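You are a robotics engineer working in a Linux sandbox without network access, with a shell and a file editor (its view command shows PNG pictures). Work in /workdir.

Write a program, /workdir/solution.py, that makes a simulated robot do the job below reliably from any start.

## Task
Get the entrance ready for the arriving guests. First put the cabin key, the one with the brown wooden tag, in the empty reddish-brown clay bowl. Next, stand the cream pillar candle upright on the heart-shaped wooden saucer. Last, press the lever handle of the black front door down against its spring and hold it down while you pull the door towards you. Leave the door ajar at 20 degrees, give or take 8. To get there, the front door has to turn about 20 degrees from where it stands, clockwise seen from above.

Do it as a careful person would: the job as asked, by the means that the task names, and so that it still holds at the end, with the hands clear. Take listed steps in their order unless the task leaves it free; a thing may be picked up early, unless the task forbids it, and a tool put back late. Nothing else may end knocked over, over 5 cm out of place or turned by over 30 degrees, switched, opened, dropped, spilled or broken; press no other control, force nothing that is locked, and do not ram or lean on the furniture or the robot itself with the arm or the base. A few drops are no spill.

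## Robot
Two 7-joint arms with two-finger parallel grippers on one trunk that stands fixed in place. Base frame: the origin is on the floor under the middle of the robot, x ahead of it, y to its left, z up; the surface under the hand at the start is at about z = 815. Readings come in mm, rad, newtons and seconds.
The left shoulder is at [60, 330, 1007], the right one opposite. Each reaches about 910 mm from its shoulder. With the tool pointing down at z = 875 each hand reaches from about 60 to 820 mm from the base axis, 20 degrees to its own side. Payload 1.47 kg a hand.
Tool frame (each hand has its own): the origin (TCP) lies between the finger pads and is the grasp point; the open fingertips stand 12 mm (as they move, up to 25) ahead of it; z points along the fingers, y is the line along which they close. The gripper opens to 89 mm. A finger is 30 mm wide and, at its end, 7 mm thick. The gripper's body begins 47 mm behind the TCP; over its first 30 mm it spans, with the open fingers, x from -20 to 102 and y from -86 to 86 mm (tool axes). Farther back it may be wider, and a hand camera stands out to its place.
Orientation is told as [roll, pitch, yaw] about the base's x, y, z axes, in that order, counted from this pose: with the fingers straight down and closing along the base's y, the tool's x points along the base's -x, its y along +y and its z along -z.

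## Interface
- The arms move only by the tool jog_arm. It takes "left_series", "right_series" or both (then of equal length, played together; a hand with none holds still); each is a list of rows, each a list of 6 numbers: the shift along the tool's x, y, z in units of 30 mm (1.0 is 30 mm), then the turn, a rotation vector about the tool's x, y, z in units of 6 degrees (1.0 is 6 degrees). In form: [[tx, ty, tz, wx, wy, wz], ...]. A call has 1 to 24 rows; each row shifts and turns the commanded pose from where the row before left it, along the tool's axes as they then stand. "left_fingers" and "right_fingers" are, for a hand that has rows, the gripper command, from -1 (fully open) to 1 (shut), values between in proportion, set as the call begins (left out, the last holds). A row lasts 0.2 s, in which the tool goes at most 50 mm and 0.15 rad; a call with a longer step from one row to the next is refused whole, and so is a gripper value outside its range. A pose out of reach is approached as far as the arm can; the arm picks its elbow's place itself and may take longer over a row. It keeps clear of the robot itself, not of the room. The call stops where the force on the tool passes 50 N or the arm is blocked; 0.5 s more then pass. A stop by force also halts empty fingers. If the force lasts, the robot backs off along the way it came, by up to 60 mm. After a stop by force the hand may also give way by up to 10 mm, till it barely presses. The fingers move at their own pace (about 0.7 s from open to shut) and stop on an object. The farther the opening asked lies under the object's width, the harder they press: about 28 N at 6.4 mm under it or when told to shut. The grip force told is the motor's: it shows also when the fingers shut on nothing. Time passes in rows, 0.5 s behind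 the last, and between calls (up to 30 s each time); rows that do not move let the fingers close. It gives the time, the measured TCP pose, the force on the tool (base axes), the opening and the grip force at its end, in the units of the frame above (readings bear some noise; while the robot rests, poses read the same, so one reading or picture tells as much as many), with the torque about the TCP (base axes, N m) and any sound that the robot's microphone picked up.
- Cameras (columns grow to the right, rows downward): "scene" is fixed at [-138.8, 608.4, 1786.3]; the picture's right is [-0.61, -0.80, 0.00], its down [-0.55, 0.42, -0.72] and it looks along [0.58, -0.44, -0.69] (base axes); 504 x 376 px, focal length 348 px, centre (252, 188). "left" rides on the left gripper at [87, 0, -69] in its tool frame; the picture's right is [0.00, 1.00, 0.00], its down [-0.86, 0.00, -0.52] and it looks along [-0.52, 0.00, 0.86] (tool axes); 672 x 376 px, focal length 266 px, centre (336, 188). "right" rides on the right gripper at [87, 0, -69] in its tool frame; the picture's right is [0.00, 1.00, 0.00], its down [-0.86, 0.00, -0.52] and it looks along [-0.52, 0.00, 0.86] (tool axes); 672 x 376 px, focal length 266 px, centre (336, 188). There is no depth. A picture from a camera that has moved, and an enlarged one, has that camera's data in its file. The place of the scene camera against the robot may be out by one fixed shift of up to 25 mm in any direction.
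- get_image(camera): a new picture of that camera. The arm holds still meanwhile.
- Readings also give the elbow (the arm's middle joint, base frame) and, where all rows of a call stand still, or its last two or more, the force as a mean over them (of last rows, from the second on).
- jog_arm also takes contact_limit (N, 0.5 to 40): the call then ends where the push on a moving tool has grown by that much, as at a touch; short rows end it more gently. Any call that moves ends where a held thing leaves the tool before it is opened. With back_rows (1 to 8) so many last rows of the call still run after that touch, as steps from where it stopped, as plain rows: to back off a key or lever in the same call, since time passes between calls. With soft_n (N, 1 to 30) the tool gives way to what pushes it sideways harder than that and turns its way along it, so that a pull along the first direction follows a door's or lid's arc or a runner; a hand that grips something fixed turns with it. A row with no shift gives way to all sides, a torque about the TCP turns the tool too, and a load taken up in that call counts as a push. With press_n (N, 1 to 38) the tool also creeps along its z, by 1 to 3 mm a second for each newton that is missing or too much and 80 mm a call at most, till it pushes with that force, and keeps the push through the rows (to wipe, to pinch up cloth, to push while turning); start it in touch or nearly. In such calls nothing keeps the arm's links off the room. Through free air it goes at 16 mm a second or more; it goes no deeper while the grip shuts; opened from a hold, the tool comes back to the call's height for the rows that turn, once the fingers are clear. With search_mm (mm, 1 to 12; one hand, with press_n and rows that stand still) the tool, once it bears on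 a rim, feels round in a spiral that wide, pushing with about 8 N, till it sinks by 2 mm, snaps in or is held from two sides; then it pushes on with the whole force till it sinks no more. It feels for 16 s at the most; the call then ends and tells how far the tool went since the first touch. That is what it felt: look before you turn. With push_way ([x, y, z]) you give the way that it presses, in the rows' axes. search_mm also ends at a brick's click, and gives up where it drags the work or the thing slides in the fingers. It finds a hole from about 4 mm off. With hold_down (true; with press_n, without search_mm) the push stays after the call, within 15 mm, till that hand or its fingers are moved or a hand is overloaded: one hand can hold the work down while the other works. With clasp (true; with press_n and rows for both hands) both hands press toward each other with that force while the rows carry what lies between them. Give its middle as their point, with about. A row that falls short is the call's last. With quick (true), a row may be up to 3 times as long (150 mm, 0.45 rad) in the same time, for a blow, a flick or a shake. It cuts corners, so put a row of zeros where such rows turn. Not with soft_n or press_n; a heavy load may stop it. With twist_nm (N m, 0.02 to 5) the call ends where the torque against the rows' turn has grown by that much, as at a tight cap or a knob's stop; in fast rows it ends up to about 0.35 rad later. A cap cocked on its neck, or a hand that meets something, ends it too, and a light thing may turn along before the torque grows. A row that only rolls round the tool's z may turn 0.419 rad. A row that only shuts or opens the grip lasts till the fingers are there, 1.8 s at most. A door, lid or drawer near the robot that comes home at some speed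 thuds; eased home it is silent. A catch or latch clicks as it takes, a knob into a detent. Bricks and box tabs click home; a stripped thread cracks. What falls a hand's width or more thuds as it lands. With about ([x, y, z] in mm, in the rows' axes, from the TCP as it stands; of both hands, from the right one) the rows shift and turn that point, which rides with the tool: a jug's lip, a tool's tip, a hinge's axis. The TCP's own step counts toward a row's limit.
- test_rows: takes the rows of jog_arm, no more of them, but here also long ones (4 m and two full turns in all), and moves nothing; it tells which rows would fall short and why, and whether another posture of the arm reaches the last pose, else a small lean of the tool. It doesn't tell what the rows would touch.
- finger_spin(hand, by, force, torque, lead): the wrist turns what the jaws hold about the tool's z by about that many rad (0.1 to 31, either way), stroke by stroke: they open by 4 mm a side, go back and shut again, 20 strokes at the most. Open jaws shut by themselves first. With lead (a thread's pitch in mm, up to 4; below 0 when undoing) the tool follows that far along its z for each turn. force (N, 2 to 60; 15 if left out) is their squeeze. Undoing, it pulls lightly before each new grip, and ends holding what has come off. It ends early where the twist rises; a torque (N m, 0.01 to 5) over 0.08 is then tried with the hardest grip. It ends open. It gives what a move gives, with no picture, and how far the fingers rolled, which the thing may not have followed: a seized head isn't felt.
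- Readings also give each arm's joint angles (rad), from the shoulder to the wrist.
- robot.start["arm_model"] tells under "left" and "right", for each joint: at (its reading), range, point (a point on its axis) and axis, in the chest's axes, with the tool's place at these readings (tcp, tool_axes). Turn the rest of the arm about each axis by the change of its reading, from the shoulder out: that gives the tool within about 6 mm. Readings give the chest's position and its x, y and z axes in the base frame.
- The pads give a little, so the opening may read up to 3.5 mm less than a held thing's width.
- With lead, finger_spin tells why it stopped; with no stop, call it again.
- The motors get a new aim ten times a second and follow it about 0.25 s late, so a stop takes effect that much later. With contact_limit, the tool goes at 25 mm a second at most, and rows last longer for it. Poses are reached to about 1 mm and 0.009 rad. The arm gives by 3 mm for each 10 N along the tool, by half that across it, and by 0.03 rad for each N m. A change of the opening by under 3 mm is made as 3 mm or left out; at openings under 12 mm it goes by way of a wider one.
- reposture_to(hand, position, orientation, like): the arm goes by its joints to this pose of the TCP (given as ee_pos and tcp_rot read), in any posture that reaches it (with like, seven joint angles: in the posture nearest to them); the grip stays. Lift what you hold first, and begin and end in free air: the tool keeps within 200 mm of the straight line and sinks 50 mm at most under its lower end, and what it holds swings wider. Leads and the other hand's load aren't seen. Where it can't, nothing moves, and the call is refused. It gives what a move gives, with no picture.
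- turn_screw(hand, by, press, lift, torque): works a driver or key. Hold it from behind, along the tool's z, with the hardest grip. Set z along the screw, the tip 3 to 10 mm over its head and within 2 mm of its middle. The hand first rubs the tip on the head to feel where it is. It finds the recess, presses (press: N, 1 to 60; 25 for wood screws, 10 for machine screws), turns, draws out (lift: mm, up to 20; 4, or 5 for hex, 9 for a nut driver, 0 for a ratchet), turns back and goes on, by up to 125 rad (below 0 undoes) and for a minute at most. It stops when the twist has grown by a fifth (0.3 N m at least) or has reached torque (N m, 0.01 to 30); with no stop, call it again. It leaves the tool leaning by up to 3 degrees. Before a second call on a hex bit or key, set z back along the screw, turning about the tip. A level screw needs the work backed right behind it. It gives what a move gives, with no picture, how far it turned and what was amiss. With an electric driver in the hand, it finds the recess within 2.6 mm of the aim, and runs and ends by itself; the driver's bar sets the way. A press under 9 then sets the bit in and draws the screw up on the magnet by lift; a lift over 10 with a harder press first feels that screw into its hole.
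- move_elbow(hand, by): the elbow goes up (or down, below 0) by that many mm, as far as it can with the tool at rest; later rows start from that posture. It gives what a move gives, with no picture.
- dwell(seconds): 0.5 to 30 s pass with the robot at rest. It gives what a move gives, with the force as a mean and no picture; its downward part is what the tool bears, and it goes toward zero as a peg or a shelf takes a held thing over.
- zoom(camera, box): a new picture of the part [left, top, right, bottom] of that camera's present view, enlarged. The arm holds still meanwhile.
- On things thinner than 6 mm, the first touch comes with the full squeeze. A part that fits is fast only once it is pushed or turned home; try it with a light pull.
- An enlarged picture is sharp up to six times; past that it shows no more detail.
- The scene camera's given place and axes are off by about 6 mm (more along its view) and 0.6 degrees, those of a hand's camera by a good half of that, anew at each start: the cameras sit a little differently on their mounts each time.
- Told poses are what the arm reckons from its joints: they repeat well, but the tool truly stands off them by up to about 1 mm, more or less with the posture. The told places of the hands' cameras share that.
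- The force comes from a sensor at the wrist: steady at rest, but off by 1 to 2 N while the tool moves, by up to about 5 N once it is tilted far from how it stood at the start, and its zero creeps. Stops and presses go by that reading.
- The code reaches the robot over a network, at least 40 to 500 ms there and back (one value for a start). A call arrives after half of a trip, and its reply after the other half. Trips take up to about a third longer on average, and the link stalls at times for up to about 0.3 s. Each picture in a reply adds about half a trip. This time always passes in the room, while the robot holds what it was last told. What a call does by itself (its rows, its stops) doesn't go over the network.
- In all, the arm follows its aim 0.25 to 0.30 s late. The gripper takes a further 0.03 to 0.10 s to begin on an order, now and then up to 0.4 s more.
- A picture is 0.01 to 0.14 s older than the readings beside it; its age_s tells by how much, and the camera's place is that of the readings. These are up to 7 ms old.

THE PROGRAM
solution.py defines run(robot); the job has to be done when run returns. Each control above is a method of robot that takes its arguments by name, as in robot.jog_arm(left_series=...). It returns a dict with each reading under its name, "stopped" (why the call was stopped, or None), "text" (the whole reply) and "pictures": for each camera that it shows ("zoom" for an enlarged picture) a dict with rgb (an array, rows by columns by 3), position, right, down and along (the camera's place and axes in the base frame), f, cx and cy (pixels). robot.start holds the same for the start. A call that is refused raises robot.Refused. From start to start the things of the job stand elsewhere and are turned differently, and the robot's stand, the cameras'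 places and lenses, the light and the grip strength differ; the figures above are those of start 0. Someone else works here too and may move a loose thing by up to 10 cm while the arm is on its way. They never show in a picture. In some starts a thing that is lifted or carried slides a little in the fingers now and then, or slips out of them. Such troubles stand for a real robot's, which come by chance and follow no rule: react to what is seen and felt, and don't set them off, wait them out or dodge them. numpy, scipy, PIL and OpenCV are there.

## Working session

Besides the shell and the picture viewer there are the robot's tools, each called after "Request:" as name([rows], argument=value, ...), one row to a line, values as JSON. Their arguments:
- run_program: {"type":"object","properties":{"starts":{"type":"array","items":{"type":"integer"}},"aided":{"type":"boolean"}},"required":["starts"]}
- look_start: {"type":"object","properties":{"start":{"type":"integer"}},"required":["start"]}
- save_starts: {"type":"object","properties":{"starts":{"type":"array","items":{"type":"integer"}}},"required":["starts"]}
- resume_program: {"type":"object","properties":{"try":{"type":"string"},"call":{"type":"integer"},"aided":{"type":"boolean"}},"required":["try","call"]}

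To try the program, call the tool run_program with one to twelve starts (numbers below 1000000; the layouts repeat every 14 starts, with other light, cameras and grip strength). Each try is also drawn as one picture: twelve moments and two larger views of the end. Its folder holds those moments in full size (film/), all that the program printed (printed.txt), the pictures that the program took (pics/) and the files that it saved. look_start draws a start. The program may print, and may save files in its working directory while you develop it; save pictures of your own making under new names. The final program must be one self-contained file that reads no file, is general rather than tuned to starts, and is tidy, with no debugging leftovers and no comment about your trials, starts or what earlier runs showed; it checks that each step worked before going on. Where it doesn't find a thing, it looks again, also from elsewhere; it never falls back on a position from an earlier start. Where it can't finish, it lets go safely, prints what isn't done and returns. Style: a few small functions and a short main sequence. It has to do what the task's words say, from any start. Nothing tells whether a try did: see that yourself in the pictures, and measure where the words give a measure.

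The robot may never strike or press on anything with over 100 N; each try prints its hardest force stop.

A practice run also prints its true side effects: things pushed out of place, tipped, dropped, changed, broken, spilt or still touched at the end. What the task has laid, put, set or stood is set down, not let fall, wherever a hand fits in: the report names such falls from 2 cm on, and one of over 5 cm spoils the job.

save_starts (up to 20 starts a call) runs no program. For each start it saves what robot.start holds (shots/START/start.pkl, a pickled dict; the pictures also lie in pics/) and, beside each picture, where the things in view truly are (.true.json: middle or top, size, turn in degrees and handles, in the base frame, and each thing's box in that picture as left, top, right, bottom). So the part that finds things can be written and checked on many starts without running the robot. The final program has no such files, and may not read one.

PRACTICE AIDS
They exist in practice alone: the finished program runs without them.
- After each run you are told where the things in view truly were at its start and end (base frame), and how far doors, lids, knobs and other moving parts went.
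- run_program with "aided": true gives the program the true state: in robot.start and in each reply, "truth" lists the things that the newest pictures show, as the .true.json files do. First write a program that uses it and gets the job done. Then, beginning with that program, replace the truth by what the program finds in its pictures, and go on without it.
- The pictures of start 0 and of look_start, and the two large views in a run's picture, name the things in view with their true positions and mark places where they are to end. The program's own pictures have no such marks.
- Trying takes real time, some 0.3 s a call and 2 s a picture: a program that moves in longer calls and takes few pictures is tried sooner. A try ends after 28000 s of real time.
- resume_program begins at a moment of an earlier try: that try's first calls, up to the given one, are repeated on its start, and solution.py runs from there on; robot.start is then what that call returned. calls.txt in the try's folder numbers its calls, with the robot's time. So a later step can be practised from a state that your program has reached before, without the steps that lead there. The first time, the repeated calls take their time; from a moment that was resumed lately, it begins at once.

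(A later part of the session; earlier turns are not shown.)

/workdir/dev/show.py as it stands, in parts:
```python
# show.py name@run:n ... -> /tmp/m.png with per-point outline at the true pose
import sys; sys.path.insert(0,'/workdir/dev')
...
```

Request:
run_program(starts=[172,173,174,175,176,177,178,179,180,181,182,183])

```text
start 172: the program ran to its end; ended at 150 s after 60 calls; force stops 0; side effects: none; picture: runs/022_start172/film.png
truly, at the start (base frame, mm): cabin key middle [341.0, -200.0, 822.0], turned 90.0 degrees; clay bowl top [391.0, -350.0, 819.0], turned 90.0 degrees; pillar candle middle [438.0, -145.0, 865.0], turned 108.0 degrees; heart saucer middle [443.0, -35.0, 821.0], turned 173.0 degrees; front door middle [722.0, 700.0, 999.0], turned to 0.0 degrees (shut 0.0, open 100.0); red wine bottle middle [620.0, -120.0, 1450.0], turned -94.0 degrees; red wine bottle middle [620.0, -30.0, 1450.0], turned -94.0 degrees; red wine bottle middle [620.0, -210.0, 1450.0], turned -102.0 degrees; front door lever middle [722.0, 411.0, 1021.0], turned to -0.0 degrees (shut 0.0, open 40.0); wax firelighter middle [507.0, -295.0, 829.0], turned -89.0 degrees; clay bowl middle [391.0, -350.0, 843.0], turned 90.0 degrees; wax firelighter middle [541.0, -295.0, 829.0], turned -91.0 degrees; wax firelighter middle [506.0, -340.0, 829.0], turned -91.0 degrees; wax firelighter middle [577.0, -294.0, 829.0], turned -92.0 degrees; wax firelighter middle [542.0, -339.0, 829.0], turned -89.0 degrees
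truly, at the end (base frame, mm): cabin key middle [387.0, -331.0, 854.0], turned 88.0 degrees; pillar candle middle [445.0, -38.0, 877.0], turned 109.0 degrees; heart saucer middle [443.0, -35.0, 821.0], turned 173.0 degrees; front door middle [588.0, 715.0, 999.0], turned to 19.8 degrees (shut 0.0, open 100.0); front door lever middle [490.0, 444.0, 1021.0], turned to -0.0 degrees (shut 0.0, open 40.0); clay bowl middle [391.0, -350.0, 843.0], turned 90.0 degrees; wax firelighter middle [507.0, -295.0, 829.0], turned -89.0 degrees; red wine bottle middle [620.0, -210.0, 1450.0], turned -102.0 degrees; red wine bottle middle [620.0, -120.0, 1450.0], turned -94.0 degrees; wax firelighter middle [541.0, -295.0, 829.0], turned -91.0 degrees; wax firelighter middle [506.0, -340.0, 829.0], turned -91.0 degrees; wax firelighter middle [542.0, -339.0, 829.0], turned -89.0 degrees; wax firelighter middle [577.0, -294.0, 829.0], turned -92.0 degrees; firelighter tin middle [541.0, -340.0, 830.0], turned -90.0 degrees; red wine bottle middle [620.0, -30.0, 1450.0], turned -94.0 degrees; wax firelighter middle [507.0, -384.0, 829.0], turned -89.0 degrees
truly, parts that move: front door turns from 0 (shut) to 100 (open) degrees: 0 at the start, 0 to 19.9 on the way, 19.8 at the end; front door lever turns from 0 (shut) to 40 (open) degrees: -0 at the start, -0 to 38.8 on the way, -0 at the end
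The key is in the bowl, the candle on the saucer and the door ajar.

start 173: the program ran to its end; ended at 171 s after 68 calls; force stops 0; side effects: none; picture: runs/022_start173/film.png
truly, at the start (base frame, mm): cabin key middle [380.0, -239.0, 822.0], turned 90.0 degrees; clay bowl top [430.0, -389.0, 819.0], turned 90.0 degrees; pillar candle middle [454.0, -220.0, 865.0], turned 35.0 degrees; heart saucer middle [473.0, -36.0, 821.0], turned 25.0 degrees; front door middle [722.0, 700.0, 999.0], turned to 0.0 degrees (shut 0.0, open 100.0); clay bowl middle [430.0, -389.0, 843.0], turned 90.0 degrees; wax firelighter middle [546.0, -334.0, 829.0], turned -89.0 degrees; wax firelighter middle [580.0, -334.0, 829.0], turned -91.0 degrees; wax firelighter middle [545.0, -379.0, 829.0], turned -91.0 degrees
truly, at the end (base frame, mm): cabin key middle [430.0, -372.0, 854.0], turned 91.0 degrees; clay bowl top [429.0, -391.0, 819.0], turned 90.0 degrees; pillar candle middle [471.0, -36.0, 877.0], turned 34.0 degrees; heart saucer middle [473.0, -35.0, 821.0], turned 25.0 degrees; front door middle [585.0, 716.0, 999.0], turned to 20.2 degrees (shut 0.0, open 100.0); front door lever middle [485.0, 445.0, 1021.0], turned to -0.0 degrees (shut 0.0, open 40.0); clay bowl middle [429.0, -391.0, 843.0], turned 90.0 degrees; wax firelighter middle [546.0, -334.0, 829.0], turned -89.0 degrees; wax firelighter middle [580.0, -334.0, 829.0], turned -91.0 degrees; wax firelighter middle [545.0, -379.0, 829.0], turned -91.0 degrees; wax firelighter middle [581.0, -378.0, 829.0], turned -89.0 degrees; wax firelighter middle [616.0, -333.0, 829.0], turned -92.0 degrees; firelighter tin middle [580.0, -379.0, 830.0], turned -90.0 degrees; wax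 firelighter middle [546.0, -423.0, 829.0], turned -89.0 degrees; wax firelighter middle [616.0, -377.0, 829.0], turned -94.0 degrees
truly, parts that move: front door turns from 0 (shut) to 100 (open) degrees: 0 at the start, 0 to 20.2 on the way, 20.2 at the end; front door lever turns from 0 (shut) to 40 (open) degrees: -0 at the start, -0 to 40 on the way, -0 at the end
The key is in the bowl, the candle on the saucer and the door ajar.

start 174: the program ran to its end; ended at 238 s after 111 calls; force stops 0; side effects: none; picture: runs/022_start174/film.png
truly, at the start (base frame, mm): cabin key middle [394.0, -136.0, 822.0], turned 3.0 degrees; clay bowl top [430.0, -379.0, 819.0], turned 90.0 degrees; pillar candle middle [345.0, -239.0, 865.0], turned 174.0 degrees; heart saucer middle [448.0, -25.0, 821.0], turned -77.0 degrees; front door middle [722.0, 700.0, 999.0], turned to 0.0 degrees (shut 0.0, open 100.0); red wine bottle middle [620.0, -119.0, 1450.0], turned -94.0 degrees; red wine bottle middle [620.0, -30.0, 1450.0], turned -94.0 degrees; red wine bottle middle [621.0, -210.0, 1450.0], turned -102.0 degrees; red wine bottle middle [620.0, -300.0, 1450.0], turned -96.0 degrees; front door lever middle [722.0, 412.0, 1021.0], turned to -0.0 degrees (shut 0.0, open 40.0)
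truly, at the end (base frame, mm): cabin key middle [428.0, -362.0, 854.0], turned 91.0 degrees; clay bowl top [430.0, -382.0, 819.0], turned 92.0 degrees; pillar candle middle [451.0, -25.0, 877.0], turned 173.0 degrees; heart saucer middle [448.0, -25.0, 821.0], turned -77.0 degrees; front door middle [587.0, 715.0, 999.0], turned to 19.9 degrees (shut 0.0, open 100.0); front door lever middle [489.0, 444.0, 1021.0], turned to -0.0 degrees (shut 0.0, open 40.0); red wine bottle middle [621.0, -210.0, 1450.0], turned -102.0 degrees; clay bowl middle [430.0, -382.0, 843.0], turned 92.0 degrees; red wine bottle middle [620.0, -119.0, 1450.0], turned -94.0 degrees; red wine bottle middle [620.0, -300.0, 1450.0], turned -96.0 degrees; wax firelighter middle [546.0, -324.0, 829.0], turned -89.0 degrees; red wine bottle middle [620.0, -30.0, 1450.0], turned -94.0 degrees; wax firelighter middle [580.0, -324.0, 829.0], turned -91.0 degrees; wax firelighter middle [545.0, -368.0, 829.0], turned -91.0 degrees; wax firelighter middle [581.0, -367.0, 829.0], turned -89.0 degrees; wax firelighter middle [616.0, -323.0, 829.0], turned -92.0 degrees
truly, parts that move: front door turns from 0 (shut) to 100 (open) degrees: 0 at the start, 0 to 20 on the way, 19.9 at the end; front door lever turns from 0 (shut) to 40 (open) degrees: -0 at the start, -0 to 40 on the way, -0 at the end
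Attempt given up: the key is not seen where it should be
The key is in the bowl, the candle on the saucer and the door ajar.

start 175: the program ran to its end; ended at 202 s after 85 calls; force stops 0; side effects: none; picture: runs/022_start175/film.png
truly, at the start (base frame, mm): cabin key middle [394.0, -245.0, 822.0], turned 63.0 degrees; clay bowl top [382.0, -438.0, 819.0], turned 161.0 degrees; pillar candle middle [494.0, -257.0, 865.0], turned 44.0 degrees; heart saucer middle [385.0, -27.0, 821.0], turned 50.0 degrees; front door middle [722.0, 700.0, 999.0], turned to 0.0 degrees (shut 0.0, open 100.0); red wine bottle middle [620.0, -120.0, 1450.0], turned -94.0 degrees; red wine bottle middle [620.0, -30.0, 1450.0], turned -94.0 degrees; red wine bottle middle [620.0, -210.0, 1450.0], turned -102.0 degrees; red wine bottle middle [620.0, -300.0, 1450.0], turned -96.0 degrees; white wine bottle middle [620.0, -410.0, 1450.0], turned -85.0 degrees
truly, at the end (base frame, mm): cabin key middle [381.0, -424.0, 853.0], turned 90.0 degrees; clay bowl top [381.0, -441.0, 819.0], turned 161.0 degrees; pillar candle middle [386.0, -26.0, 877.0], turned 44.0 degrees; heart saucer middle [385.0, -27.0, 821.0], turned 50.0 degrees; front door middle [586.0, 715.0, 999.0], turned to 20.0 degrees (shut 0.0, open 100.0); front door lever middle [488.0, 444.0, 1021.0], turned to -0.0 degrees (shut 0.0, open 40.0); red wine bottle middle [620.0, -210.0, 1450.0], turned -102.0 degrees; red wine bottle middle [620.0, -120.0, 1450.0], turned -94.0 degrees; red wine bottle middle [620.0, -300.0, 1450.0], turned -96.0 degrees; wax firelighter middle [580.0, -295.0, 829.0], turned -89.0 degrees; red wine bottle middle [620.0, -30.0, 1450.0], turned -94.0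 degrees; clay bowl middle [381.0, -441.0, 843.0], turned 161.0 degrees; wax firelighter middle [579.0, -340.0, 829.0], turned -91.0 degrees; wax firelighter middle [614.0, -295.0, 829.0], turned -91.0 degrees; wax firelighter middle [615.0, -339.0, 829.0], turned -89.0 degrees; wax firelighter middle [580.0, -384.0, 829.0], turned -89.0 degrees
truly, parts that move: front door turns from 0 (shut) to 100 (open) degrees: 0 at the start, 0 to 20 on the way, 20 at the end; front door lever turns from 0 (shut) to 40 (open) degrees: -0 at the start, -0 to 37.5 on the way, -0 at the end
Attempt given up: the key is not seen where it should be
The key is in the bowl, the candle on the saucer and the door ajar.

start 176: the program ran to its end; ended at 230 s after 95 calls; force stops 0; side effects: none; picture: runs/022_start176/film.png
truly, at the start (base frame, mm): cabin key middle [375.0, -256.0, 822.0], turned -159.0 degrees; clay bowl top [371.0, -415.0, 819.0], turned 95.0 degrees; pillar candle middle [495.0, -268.0, 865.0], turned 131.0 degrees; heart saucer middle [424.0, -88.0, 821.0], turned 17.0 degrees; front door middle [722.0, 650.0, 999.0], turned to 0.0 degrees (shut 0.0, open 100.0); clay bowl middle [371.0, -415.0, 843.0], turned 95.0 degrees; wax firelighter middle [546.0, -384.0, 829.0], turned -89.0 degrees; wax firelighter middle [580.0, -384.0, 829.0], turned -91.0 degrees; front door lever middle [722.0, 362.0, 1021.0], turned to -0.0 degrees (shut 0.0, open 40.0); wax firelighter middle [545.0, -428.0, 829.0], turned -91.0 degrees
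truly, at the end (base frame, mm): cabin key middle [373.0, -396.0, 854.0], turned 88.0 degrees; clay bowl top [372.0, -415.0, 819.0], turned 95.0 degrees; pillar candle middle [424.0, -88.0, 877.0], turned 135.0 degrees; heart saucer middle [424.0, -87.0, 821.0], turned 17.0 degrees; front door middle [584.0, 666.0, 999.0], turned to 20.3 degrees (shut 0.0, open 100.0); front door lever middle [484.0, 395.0, 1021.0], turned to -0.0 degrees (shut 0.0, open 40.0); clay bowl middle [372.0, -415.0, 843.0], turned 95.0 degrees; wax firelighter middle [546.0, -384.0, 829.0], turned -89.0 degrees; wax firelighter middle [580.0, -384.0, 829.0], turned -91.0 degrees; wax firelighter middle [545.0, -428.0, 829.0], turned -91.0 degrees; wax firelighter middle [616.0, -383.0, 829.0], turned -92.0 degrees
truly, parts that move: front door turns from 0 (shut) to 100 (open) degrees: 0 at the start, 0 to 20.3 on the way, 20.3 at the end; front door lever turns from 0 (shut) to 40 (open) degrees: -0 at the start, -0 to 40 on the way, -0 at the end
Attempt given up: the candle slipped out
Attempt given up: the hand was stopped on its way (stopped in row 4 (right hand): the held thing left the tool; the commanded pose is now the measured one)
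The key is in the bowl, the candle on the saucer and the door ajar.

start 177: the program ran to its end; ended at 233 s after 107 calls; force stops 0; side effects: none; picture: runs/022_start177/film.png
truly, at the start (base frame, mm): cabin key middle [430.0, -318.0, 822.0], turned 90.0 degrees; clay bowl top [480.0, -468.0, 819.0], turned 90.0 degrees; pillar candle middle [528.0, -322.0, 865.0], turned -153.0 degrees; heart saucer middle [533.0, -139.0, 821.0], turned 14.0 degrees; front door middle [772.0, 650.0, 999.0], turned to 0.0 degrees (shut 0.0, open 100.0); red wine bottle middle [670.0, -169.0, 1450.0], turned -94.0 degrees; red wine bottle middle [671.0, -259.0, 1450.0], turned -102.0 degrees; red wine bottle middle [670.0, -80.0, 1450.0], turned -94.0 degrees; red wine bottle middle [670.0, -350.0, 1450.0], turned -96.0 degrees
truly, at the end (base frame, mm): cabin key middle [477.0, -451.0, 854.0], turned 89.0 degrees; clay bowl top [480.0, -469.0, 819.0], turned 90.0 degrees; pillar candle middle [532.0, -136.0, 877.0], turned -157.0 degrees; heart saucer middle [535.0, -139.0, 821.0], turned 14.0 degrees; front door middle [634.0, 666.0, 999.0], turned to 20.4 degrees (shut 0.0, open 100.0); front door lever middle [533.0, 396.0, 1021.0], turned to -0.0 degrees (shut 0.0, open 40.0); red wine bottle middle [670.0, -169.0, 1450.0], turned -94.0 degrees; red wine bottle middle [671.0, -259.0, 1450.0], turned -102.0 degrees; red wine bottle middle [670.0, -80.0, 1450.0], turned -94.0 degrees; clay bowl middle [480.0, -469.0, 843.0], turned 90.0 degrees; red wine bottle middle [670.0, -350.0, 1450.0], turned -96.0 degrees
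truly, parts that move: front door turns from 0 (shut) to 100 (open) degrees: 0 at the start, 0 to 20.4 on the way, 20.4 at the end; front door lever turns from 0 (shut) to 40 (open) degrees: -0 at the start, -0 to 39.5 on the way, -0 at the end
Attempt given up: the bowl does not lie still
The key is in the bowl, the candle on the saucer and the door ajar.

start 178: the program ran to its end; ended at 119 s after 52 calls; force stops 0; side effects: none; picture: runs/022_start178/film.png
truly, at the start (base frame, mm): cabin key middle [407.0, -264.0, 822.0], turned -170.0 degrees; clay bowl top [386.0, -381.0, 819.0], turned 170.0 degrees; pillar candle middle [369.0, -119.0, 865.0], turned 133.0 degrees; heart saucer middle [492.0, -122.0, 821.0], turned -93.0 degrees; front door middle [722.0, 650.0, 999.0], turned to 0.0 degrees (shut 0.0, open 100.0); red wine bottle middle [620.0, -80.0, 1450.0], turned -94.0 degrees; red wine bottle middle [620.0, -170.0, 1450.0], turned -94.0 degrees; red wine bottle middle [620.0, -260.0, 1450.0], turned -102.0 degrees; clay bowl middle [386.0, -381.0, 843.0], turned 170.0 degrees; front door lever middle [722.0, 361.0, 1021.0], turned to -0.0 degrees (shut 0.0, open 40.0)
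truly, at the end (base frame, mm): cabin key middle [387.0, -365.0, 854.0], turned 91.0 degrees; clay bowl top [386.0, -382.0, 819.0], turned 171.0 degrees; pillar candle middle [493.0, -123.0, 877.0], turned 132.0 degrees; heart saucer middle [492.0, -122.0, 821.0], turned -93.0 degrees; front door middle [584.0, 666.0, 999.0], turned to 20.3 degrees (shut 0.0, open 100.0); front door lever middle [484.0, 395.0, 1021.0], turned to -0.0 degrees (shut 0.0, open 40.0); clay bowl middle [386.0, -382.0, 843.0], turned 171.0 degrees; red wine bottle middle [620.0, -170.0, 1450.0], turned -94.0 degrees; red wine bottle middle [620.0, -260.0, 1450.0], turned -102.0 degrees; red wine bottle middle [620.0, -80.0, 1450.0], turned -94.0 degrees; red wine bottle middle [620.0, -350.0, 1450.0], turned -96.0 degrees; wax firelighter middle [546.0, -371.0, 829.0], turned -89.0 degrees; wax firelighter middle [580.0, -371.0, 829.0], turned -91.0 degrees; wax firelighter middle [545.0, -416.0, 829.0], turned -91.0 degrees; wax firelighter middle [616.0, -370.0, 829.0], turned -92.0 degrees; wax firelighter middle [581.0, -415.0, 829.0], turned -89.0 degrees
truly, parts that move: front door turns from 0 (shut) to 100 (open) degrees: 0 at the start, 0 to 20.3 on the way, 20.3 at the end; front door lever turns from 0 (shut) to 40 (open) degrees: -0 at the start, -0 to 37.7 on the way, -0 at the end
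The key is in the bowl, the candle on the saucer and the door ajar.

start 179: the program ran to its end; ended at 123 s after 51 calls; force stops 0; side effects: none; picture: runs/022_start179/film.png
truly, at the start (base frame, mm): cabin key middle [444.0, -126.0, 822.0], turned 166.0 degrees; clay bowl top [452.0, -381.0, 819.0], turned -88.0 degrees; pillar candle middle [495.0, -239.0, 865.0], turned 111.0 degrees; heart saucer middle [500.0, -3.0, 821.0], turned 11.0 degrees; front door middle [772.0, 750.0, 999.0], turned to 0.0 degrees (shut 0.0, open 100.0); red wine bottle middle [670.0, -70.0, 1450.0], turned -94.0 degrees; red wine bottle middle [670.0, -160.0, 1450.0], turned -102.0 degrees; red wine bottle middle [670.0, 20.0, 1450.0], turned -94.0 degrees; red wine bottle middle [670.0, -250.0, 1450.0], turned -96.0 degrees; clay bowl middle [452.0, -381.0, 843.0], turned -88.0 degrees; wax firelighter middle [596.0, -316.0, 829.0], turned -89.0 degrees
truly, at the end (base frame, mm): cabin key middle [452.0, -364.0, 854.0], turned 88.0 degrees; clay bowl top [452.0, -383.0, 819.0], turned -87.0 degrees; pillar candle middle [499.0, -4.0, 877.0], turned 111.0 degrees; heart saucer middle [500.0, -3.0, 821.0], turned 11.0 degrees; front door middle [637.0, 765.0, 999.0], turned to 19.9 degrees (shut 0.0, open 100.0); front door lever middle [539.0, 494.0, 1021.0], turned to -0.0 degrees (shut 0.0, open 40.0); clay bowl middle [452.0, -383.0, 843.0], turned -87.0 degrees; red wine bottle middle [670.0, -160.0, 1450.0], turned -102.0 degrees; red wine bottle middle [670.0, -250.0, 1450.0], turned -96.0 degrees; wax firelighter middle [596.0, -316.0, 829.0], turned -89.0 degrees; red wine bottle middle [670.0, -70.0, 1450.0], turned -94.0 degrees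; wax firelighter middle [595.0, -361.0, 829.0], turned -91.0 degrees; wax firelighter middle [630.0, -316.0, 829.0], turned -91.0 degrees; white wine bottle middle [670.0, -360.0, 1450.0], turned -85.0 degrees; wax firelighter middle [631.0, -360.0, 829.0], turned -89.0 degrees; wax firelighter middle [596.0, -405.0, 829.0], turned -89.0 degrees
truly, parts that move: front door turns from 0 (shut) to 100 (open) degrees: 0 at the start, 0 to 19.9 on the way, 19.9 at the end; front door lever turns from 0 (shut) to 40 (open) degrees: -0 at the start, -0 to 40 on the way, -0 at the end
The key is in the bowl, the candle on the saucer and the door ajar.

start 180: the program ran to its end; ended at 172 s after 64 calls; force stops 0; side effects: none; picture: runs/022_start180/film.png
truly, at the start (base frame, mm): cabin key middle [365.0, -118.0, 822.0], turned -117.0 degrees; clay bowl top [430.0, -395.0, 819.0], turned 90.0 degrees; pillar candle middle [403.0, -251.0, 865.0], turned -89.0 degrees; heart saucer middle [468.0, -46.0, 821.0], turned -91.0 degrees; front door middle [722.0, 700.0, 999.0], turned to 0.0 degrees (shut 0.0, open 100.0); red wine bottle middle [620.0, -120.0, 1450.0], turned -94.0 degrees; clay bowl middle [430.0, -395.0, 843.0], turned 90.0 degrees; red wine bottle middle [620.0, -210.0, 1450.0], turned -102.0 degrees; red wine bottle middle [620.0, -30.0, 1450.0], turned -94.0 degrees; wax firelighter middle [546.0, -340.0, 829.0], turned -89.0 degrees; wax firelighter middle [580.0, -340.0, 829.0], turned -91.0 degrees; red wine bottle middle [620.0, -300.0, 1450.0], turned -96.0 degrees; wax firelighter middle [545.0, -385.0, 829.0], turned -91.0 degrees; wax firelighter middle [616.0, -339.0, 829.0], turned -92.0 degrees;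 wax firelighter middle [581.0, -384.0, 829.0], turned -89.0 degrees; firelighter tin middle [580.0, -385.0, 830.0], turned -90.0 degrees
truly, at the end (base frame, mm): cabin key middle [433.0, -378.0, 854.0], turned 91.0 degrees; clay bowl top [431.0, -396.0, 819.0], turned 90.0 degrees; pillar candle middle [465.0, -48.0, 877.0], turned -85.0 degrees; heart saucer middle [468.0, -46.0, 821.0], turned -91.0 degrees; front door middle [585.0, 716.0, 999.0], turned to 20.2 degrees (shut 0.0, open 100.0); front door lever middle [486.0, 445.0, 1021.0], turned to -0.0 degrees (shut 0.0, open 40.0); red wine bottle middle [620.0, -210.0, 1450.0], turned -102.0 degrees; red wine bottle middle [620.0, -120.0, 1450.0], turned -94.0 degrees; clay bowl middle [431.0, -396.0, 843.0], turned 90.0 degrees; red wine bottle middle [620.0, -300.0, 1450.0], turned -96.0 degrees; wax firelighter middle [546.0, -340.0, 829.0], turned -89.0 degrees; red wine bottle middle [620.0, -30.0, 1450.0], turned -94.0 degrees; wax firelighter middle [580.0, -340.0, 829.0], turned -91.0 degrees; wax firelighter middle [545.0, -385.0, 829.0], turned -91.0 degrees; wax firelighter middle [616.0, -339.0, 829.0], turned -92.0 degrees; wax firelighter middle [581.0, -384.0, 829.0], turned -89.0 degrees
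truly, parts that move: front door turns from 0 (shut) to 100 (open) degrees: 0 at the start, 0 to 20.2 on the way, 20.2 at the end; front door lever turns from 0 (shut) to 40 (open) degrees: -0 at the start, -0 to 39.9 on the way, -0 at the end
The key is in the bowl, the candle on the saucer and the door ajar.

start 181: the program ran to its end; ended at 149 s after 63 calls; force stops 0; side effects: none; picture: runs/022_start181/film.png
truly, at the start (base frame, mm): cabin key middle [382.0, -217.0, 822.0], turned -148.0 degrees; clay bowl top [389.0, -400.0, 819.0], turned 90.0 degrees; pillar candle middle [505.0, -75.0, 865.0], turned 12.0 degrees; heart saucer middle [378.0, -88.0, 821.0], turned -148.0 degrees; front door middle [722.0, 650.0, 999.0], turned to 0.0 degrees (shut 0.0, open 100.0); red wine bottle middle [620.0, -80.0, 1450.0], turned -94.0 degrees; red wine bottle middle [620.0, -170.0, 1450.0], turned -94.0 degrees; red wine bottle middle [620.0, -260.0, 1450.0], turned -102.0 degrees; wax firelighter middle [505.0, -345.0, 829.0], turned -89.0 degrees; front door lever middle [722.0, 361.0, 1021.0], turned to -0.0 degrees (shut 0.0, open 40.0); clay bowl middle [389.0, -400.0, 843.0], turned 90.0 degrees; wax firelighter middle [539.0, -345.0, 829.0], turned -91.0 degrees
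truly, at the end (base frame, mm): pillar candle middle [377.0, -88.0, 877.0], turned 12.0 degrees; heart saucer middle [379.0, -87.0, 821.0], turned -148.0 degrees; front door middle [585.0, 666.0, 999.0], turned to 20.3 degrees (shut 0.0, open 100.0); front door lever middle [485.0, 395.0, 1021.0], turned to -0.0 degrees (shut 0.0, open 40.0); red wine bottle middle [620.0, -170.0, 1450.0], turned -94.0 degrees; clay bowl middle [389.0, -402.0, 843.0], turned 91.0 degrees; red wine bottle middle [620.0, -80.0, 1450.0], turned -94.0 degrees; wax firelighter middle [504.0, -390.0, 829.0], turned -91.0 degrees; wax firelighter middle [540.0, -389.0, 829.0], turned -89.0 degrees; firelighter tin middle [539.0, -390.0, 830.0], turned -90.0 degrees; wax firelighter middle [505.0, -434.0, 829.0], turned -89.0 degrees; wax firelighter middle [540.0, -434.0, 829.0], turned -89.0 degrees
truly, parts that move: front door turns from 0 (shut) to 100 (open) degrees: 0 at the start, 0 to 20.3 on the way, 20.3 at the end; front door lever turns from 0 (shut) to 40 (open) degrees: -0 at the start, -0 to 37.7 on the way, -0 at the end
The key is in the bowl, the candle on the saucer and the door ajar.

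start 182: the program ran to its end; ended at 268 s after 120 calls; force stops 0; side effects: none; picture: runs/022_start182/film.png
truly, at the start (base frame, mm): cabin key middle [367.0, -211.0, 822.0], turned -39.0 degrees; clay bowl top [389.0, -350.0, 819.0], turned 90.0 degrees; pillar candle middle [498.0, -136.0, 865.0], turned 104.0 degrees; heart saucer middle [394.0, -50.0, 821.0], turned 90.0 degrees; front door middle [722.0, 700.0, 999.0], turned to 0.0 degrees (shut 0.0, open 100.0); front door lever middle [722.0, 412.0, 1021.0], turned to -0.0 degrees (shut 0.0, open 40.0); red wine bottle middle [620.0, -30.0, 1450.0], turned -94.0 degrees; red wine bottle middle [620.0, -119.0, 1450.0], turned -94.0 degrees; wax firelighter middle [505.0, -295.0, 829.0], turned -89.0 degrees; red wine bottle middle [621.0, -210.0, 1450.0], turned -102.0 degrees; clay bowl middle [389.0, -350.0, 843.0], turned 90.0 degrees; wax firelighter middle [539.0, -295.0, 829.0], turned -91.0 degrees; wax firelighter middle [575.0, -294.0, 829.0], turned -92.0 degrees; wax firelighter middle [504.0, -340.0, 829.0], turned -91.0 degrees; wax firelighter middle [540.0, -338.0, 829.0], turned -89.0 degrees; firelighter tin middle [539.0, -340.0, 830.0], turned -90.0 degrees
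truly, at the end (base frame, mm): cabin key middle [385.0, -332.0, 854.0], turned 90.0 degrees; clay bowl top [389.0, -350.0, 819.0], turned 90.0 degrees; pillar candle middle [392.0, -53.0, 877.0], turned 103.0 degrees; heart saucer middle [395.0, -49.0, 821.0], turned 90.0 degrees; front door middle [585.0, 716.0, 999.0], turned to 20.1 degrees (shut 0.0, open 100.0); front door lever middle [486.0, 445.0, 1021.0], turned to -0.0 degrees (shut 0.0, open 40.0); clay bowl middle [389.0, -350.0, 843.0], turned 90.0 degrees; wax firelighter middle [505.0, -295.0, 829.0], turned -89.0 degrees; red wine bottle middle [621.0, -210.0, 1450.0], turned -102.0 degrees; red wine bottle middle [620.0, -119.0, 1450.0], turned -94.0 degrees; wax firelighter middle [539.0, -295.0, 829.0], turned -91.0 degrees; wax firelighter middle [504.0, -340.0, 829.0], turned -91.0 degrees; wax firelighter middle [540.0, -338.0, 829.0], turned -89.0 degrees; wax firelighter middle [575.0, -294.0, 829.0], turned -92.0 degrees; firelighter tin middle [539.0, -340.0, 830.0], turned -90.0 degrees; wax firelighter middle [505.0, -384.0, 829.0], turned -89.0 degrees
truly, parts that move: front door turns from 0 (shut) to 100 (open) degrees: 0 at the start, 0 to 20.1 on the way, 20.1 at the end; front door lever turns from 0 (shut) to 40 (open) degrees: -0 at the start, -0 to 40 on the way, -0 at the end
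Attempt given up: the bowl does not lie still
Attempt given up: the key is not seen where it should be
The key is in the bowl, the candle on the saucer and the door ajar.

start 183: the program ran to its end; ended at 166 s after 63 calls; force stops 0; side effects: none; picture: runs/022_start183/film.png
truly, at the start (base frame, mm): cabin key middle [365.0, -210.0, 822.0], turned 132.0 degrees; clay bowl top [430.0, -393.0, 819.0], turned 90.0 degrees; pillar candle middle [490.0, -257.0, 865.0], turned 10.0 degrees; heart saucer middle [400.0, -61.0, 821.0], turned 127.0 degrees; front door middle [722.0, 700.0, 999.0], turned to 0.0 degrees (shut 0.0, open 100.0); red wine bottle middle [620.0, -120.0, 1450.0], turned -94.0 degrees; red wine bottle middle [620.0, -30.0, 1450.0], turned -94.0 degrees; red wine bottle middle [620.0, -210.0, 1450.0], turned -102.0 degrees; red wine bottle middle [620.0, -300.0, 1450.0], turned -96.0 degrees; clay bowl middle [430.0, -393.0, 843.0], turned 90.0 degrees; wax firelighter middle [546.0, -338.0, 829.0], turned -89.0 degrees; wax firelighter middle [580.0, -338.0, 829.0], turned -91.0 degrees
truly, at the end (base frame, mm): cabin key middle [428.0, -375.0, 854.0], turned 89.0 degrees; clay bowl top [429.0, -395.0, 819.0], turned 90.0 degrees; pillar candle middle [404.0, -62.0, 877.0], turned 10.0 degrees; heart saucer middle [401.0, -61.0, 821.0], turned 127.0 degrees; front door middle [584.0, 716.0, 999.0], turned to 20.3 degrees (shut 0.0, open 100.0); front door lever middle [484.0, 445.0, 1021.0], turned to -0.0 degrees (shut 0.0, open 40.0); red wine bottle middle [620.0, -210.0, 1450.0], turned -102.0 degrees; red wine bottle middle [620.0, -120.0, 1450.0], turned -94.0 degrees; clay bowl middle [429.0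, -395.0, 843.0], turned 90.0 degrees; red wine bottle middle [620.0, -300.0, 1450.0], turned -96.0 degrees; wax firelighter middle [546.0, -338.0, 829.0], turned -89.0 degrees; red wine bottle middle [620.0, -30.0, 1450.0], turned -94.0 degrees; wax firelighter middle [580.0, -338.0, 829.0], turned -91.0 degrees; wax firelighter middle [545.0, -383.0, 829.0], turned -91.0 degrees; wax firelighter middle [581.0, -382.0, 829.0], turned -89.0 degrees; wax firelighter middle [616.0, -337.0, 829.0], turned -92.0 degrees
truly, parts that move: front door turns from 0 (shut) to 100 (open) degrees: 0 at the start, 0 to 20.3 on the way, 20.3 at the end; front door lever turns from 0 (shut) to 40 (open) degrees: -0 at the start, -0 to 39.8 on the way, -0 at the end
The key is in the bowl, the candle on the saucer and the door ajar.
```

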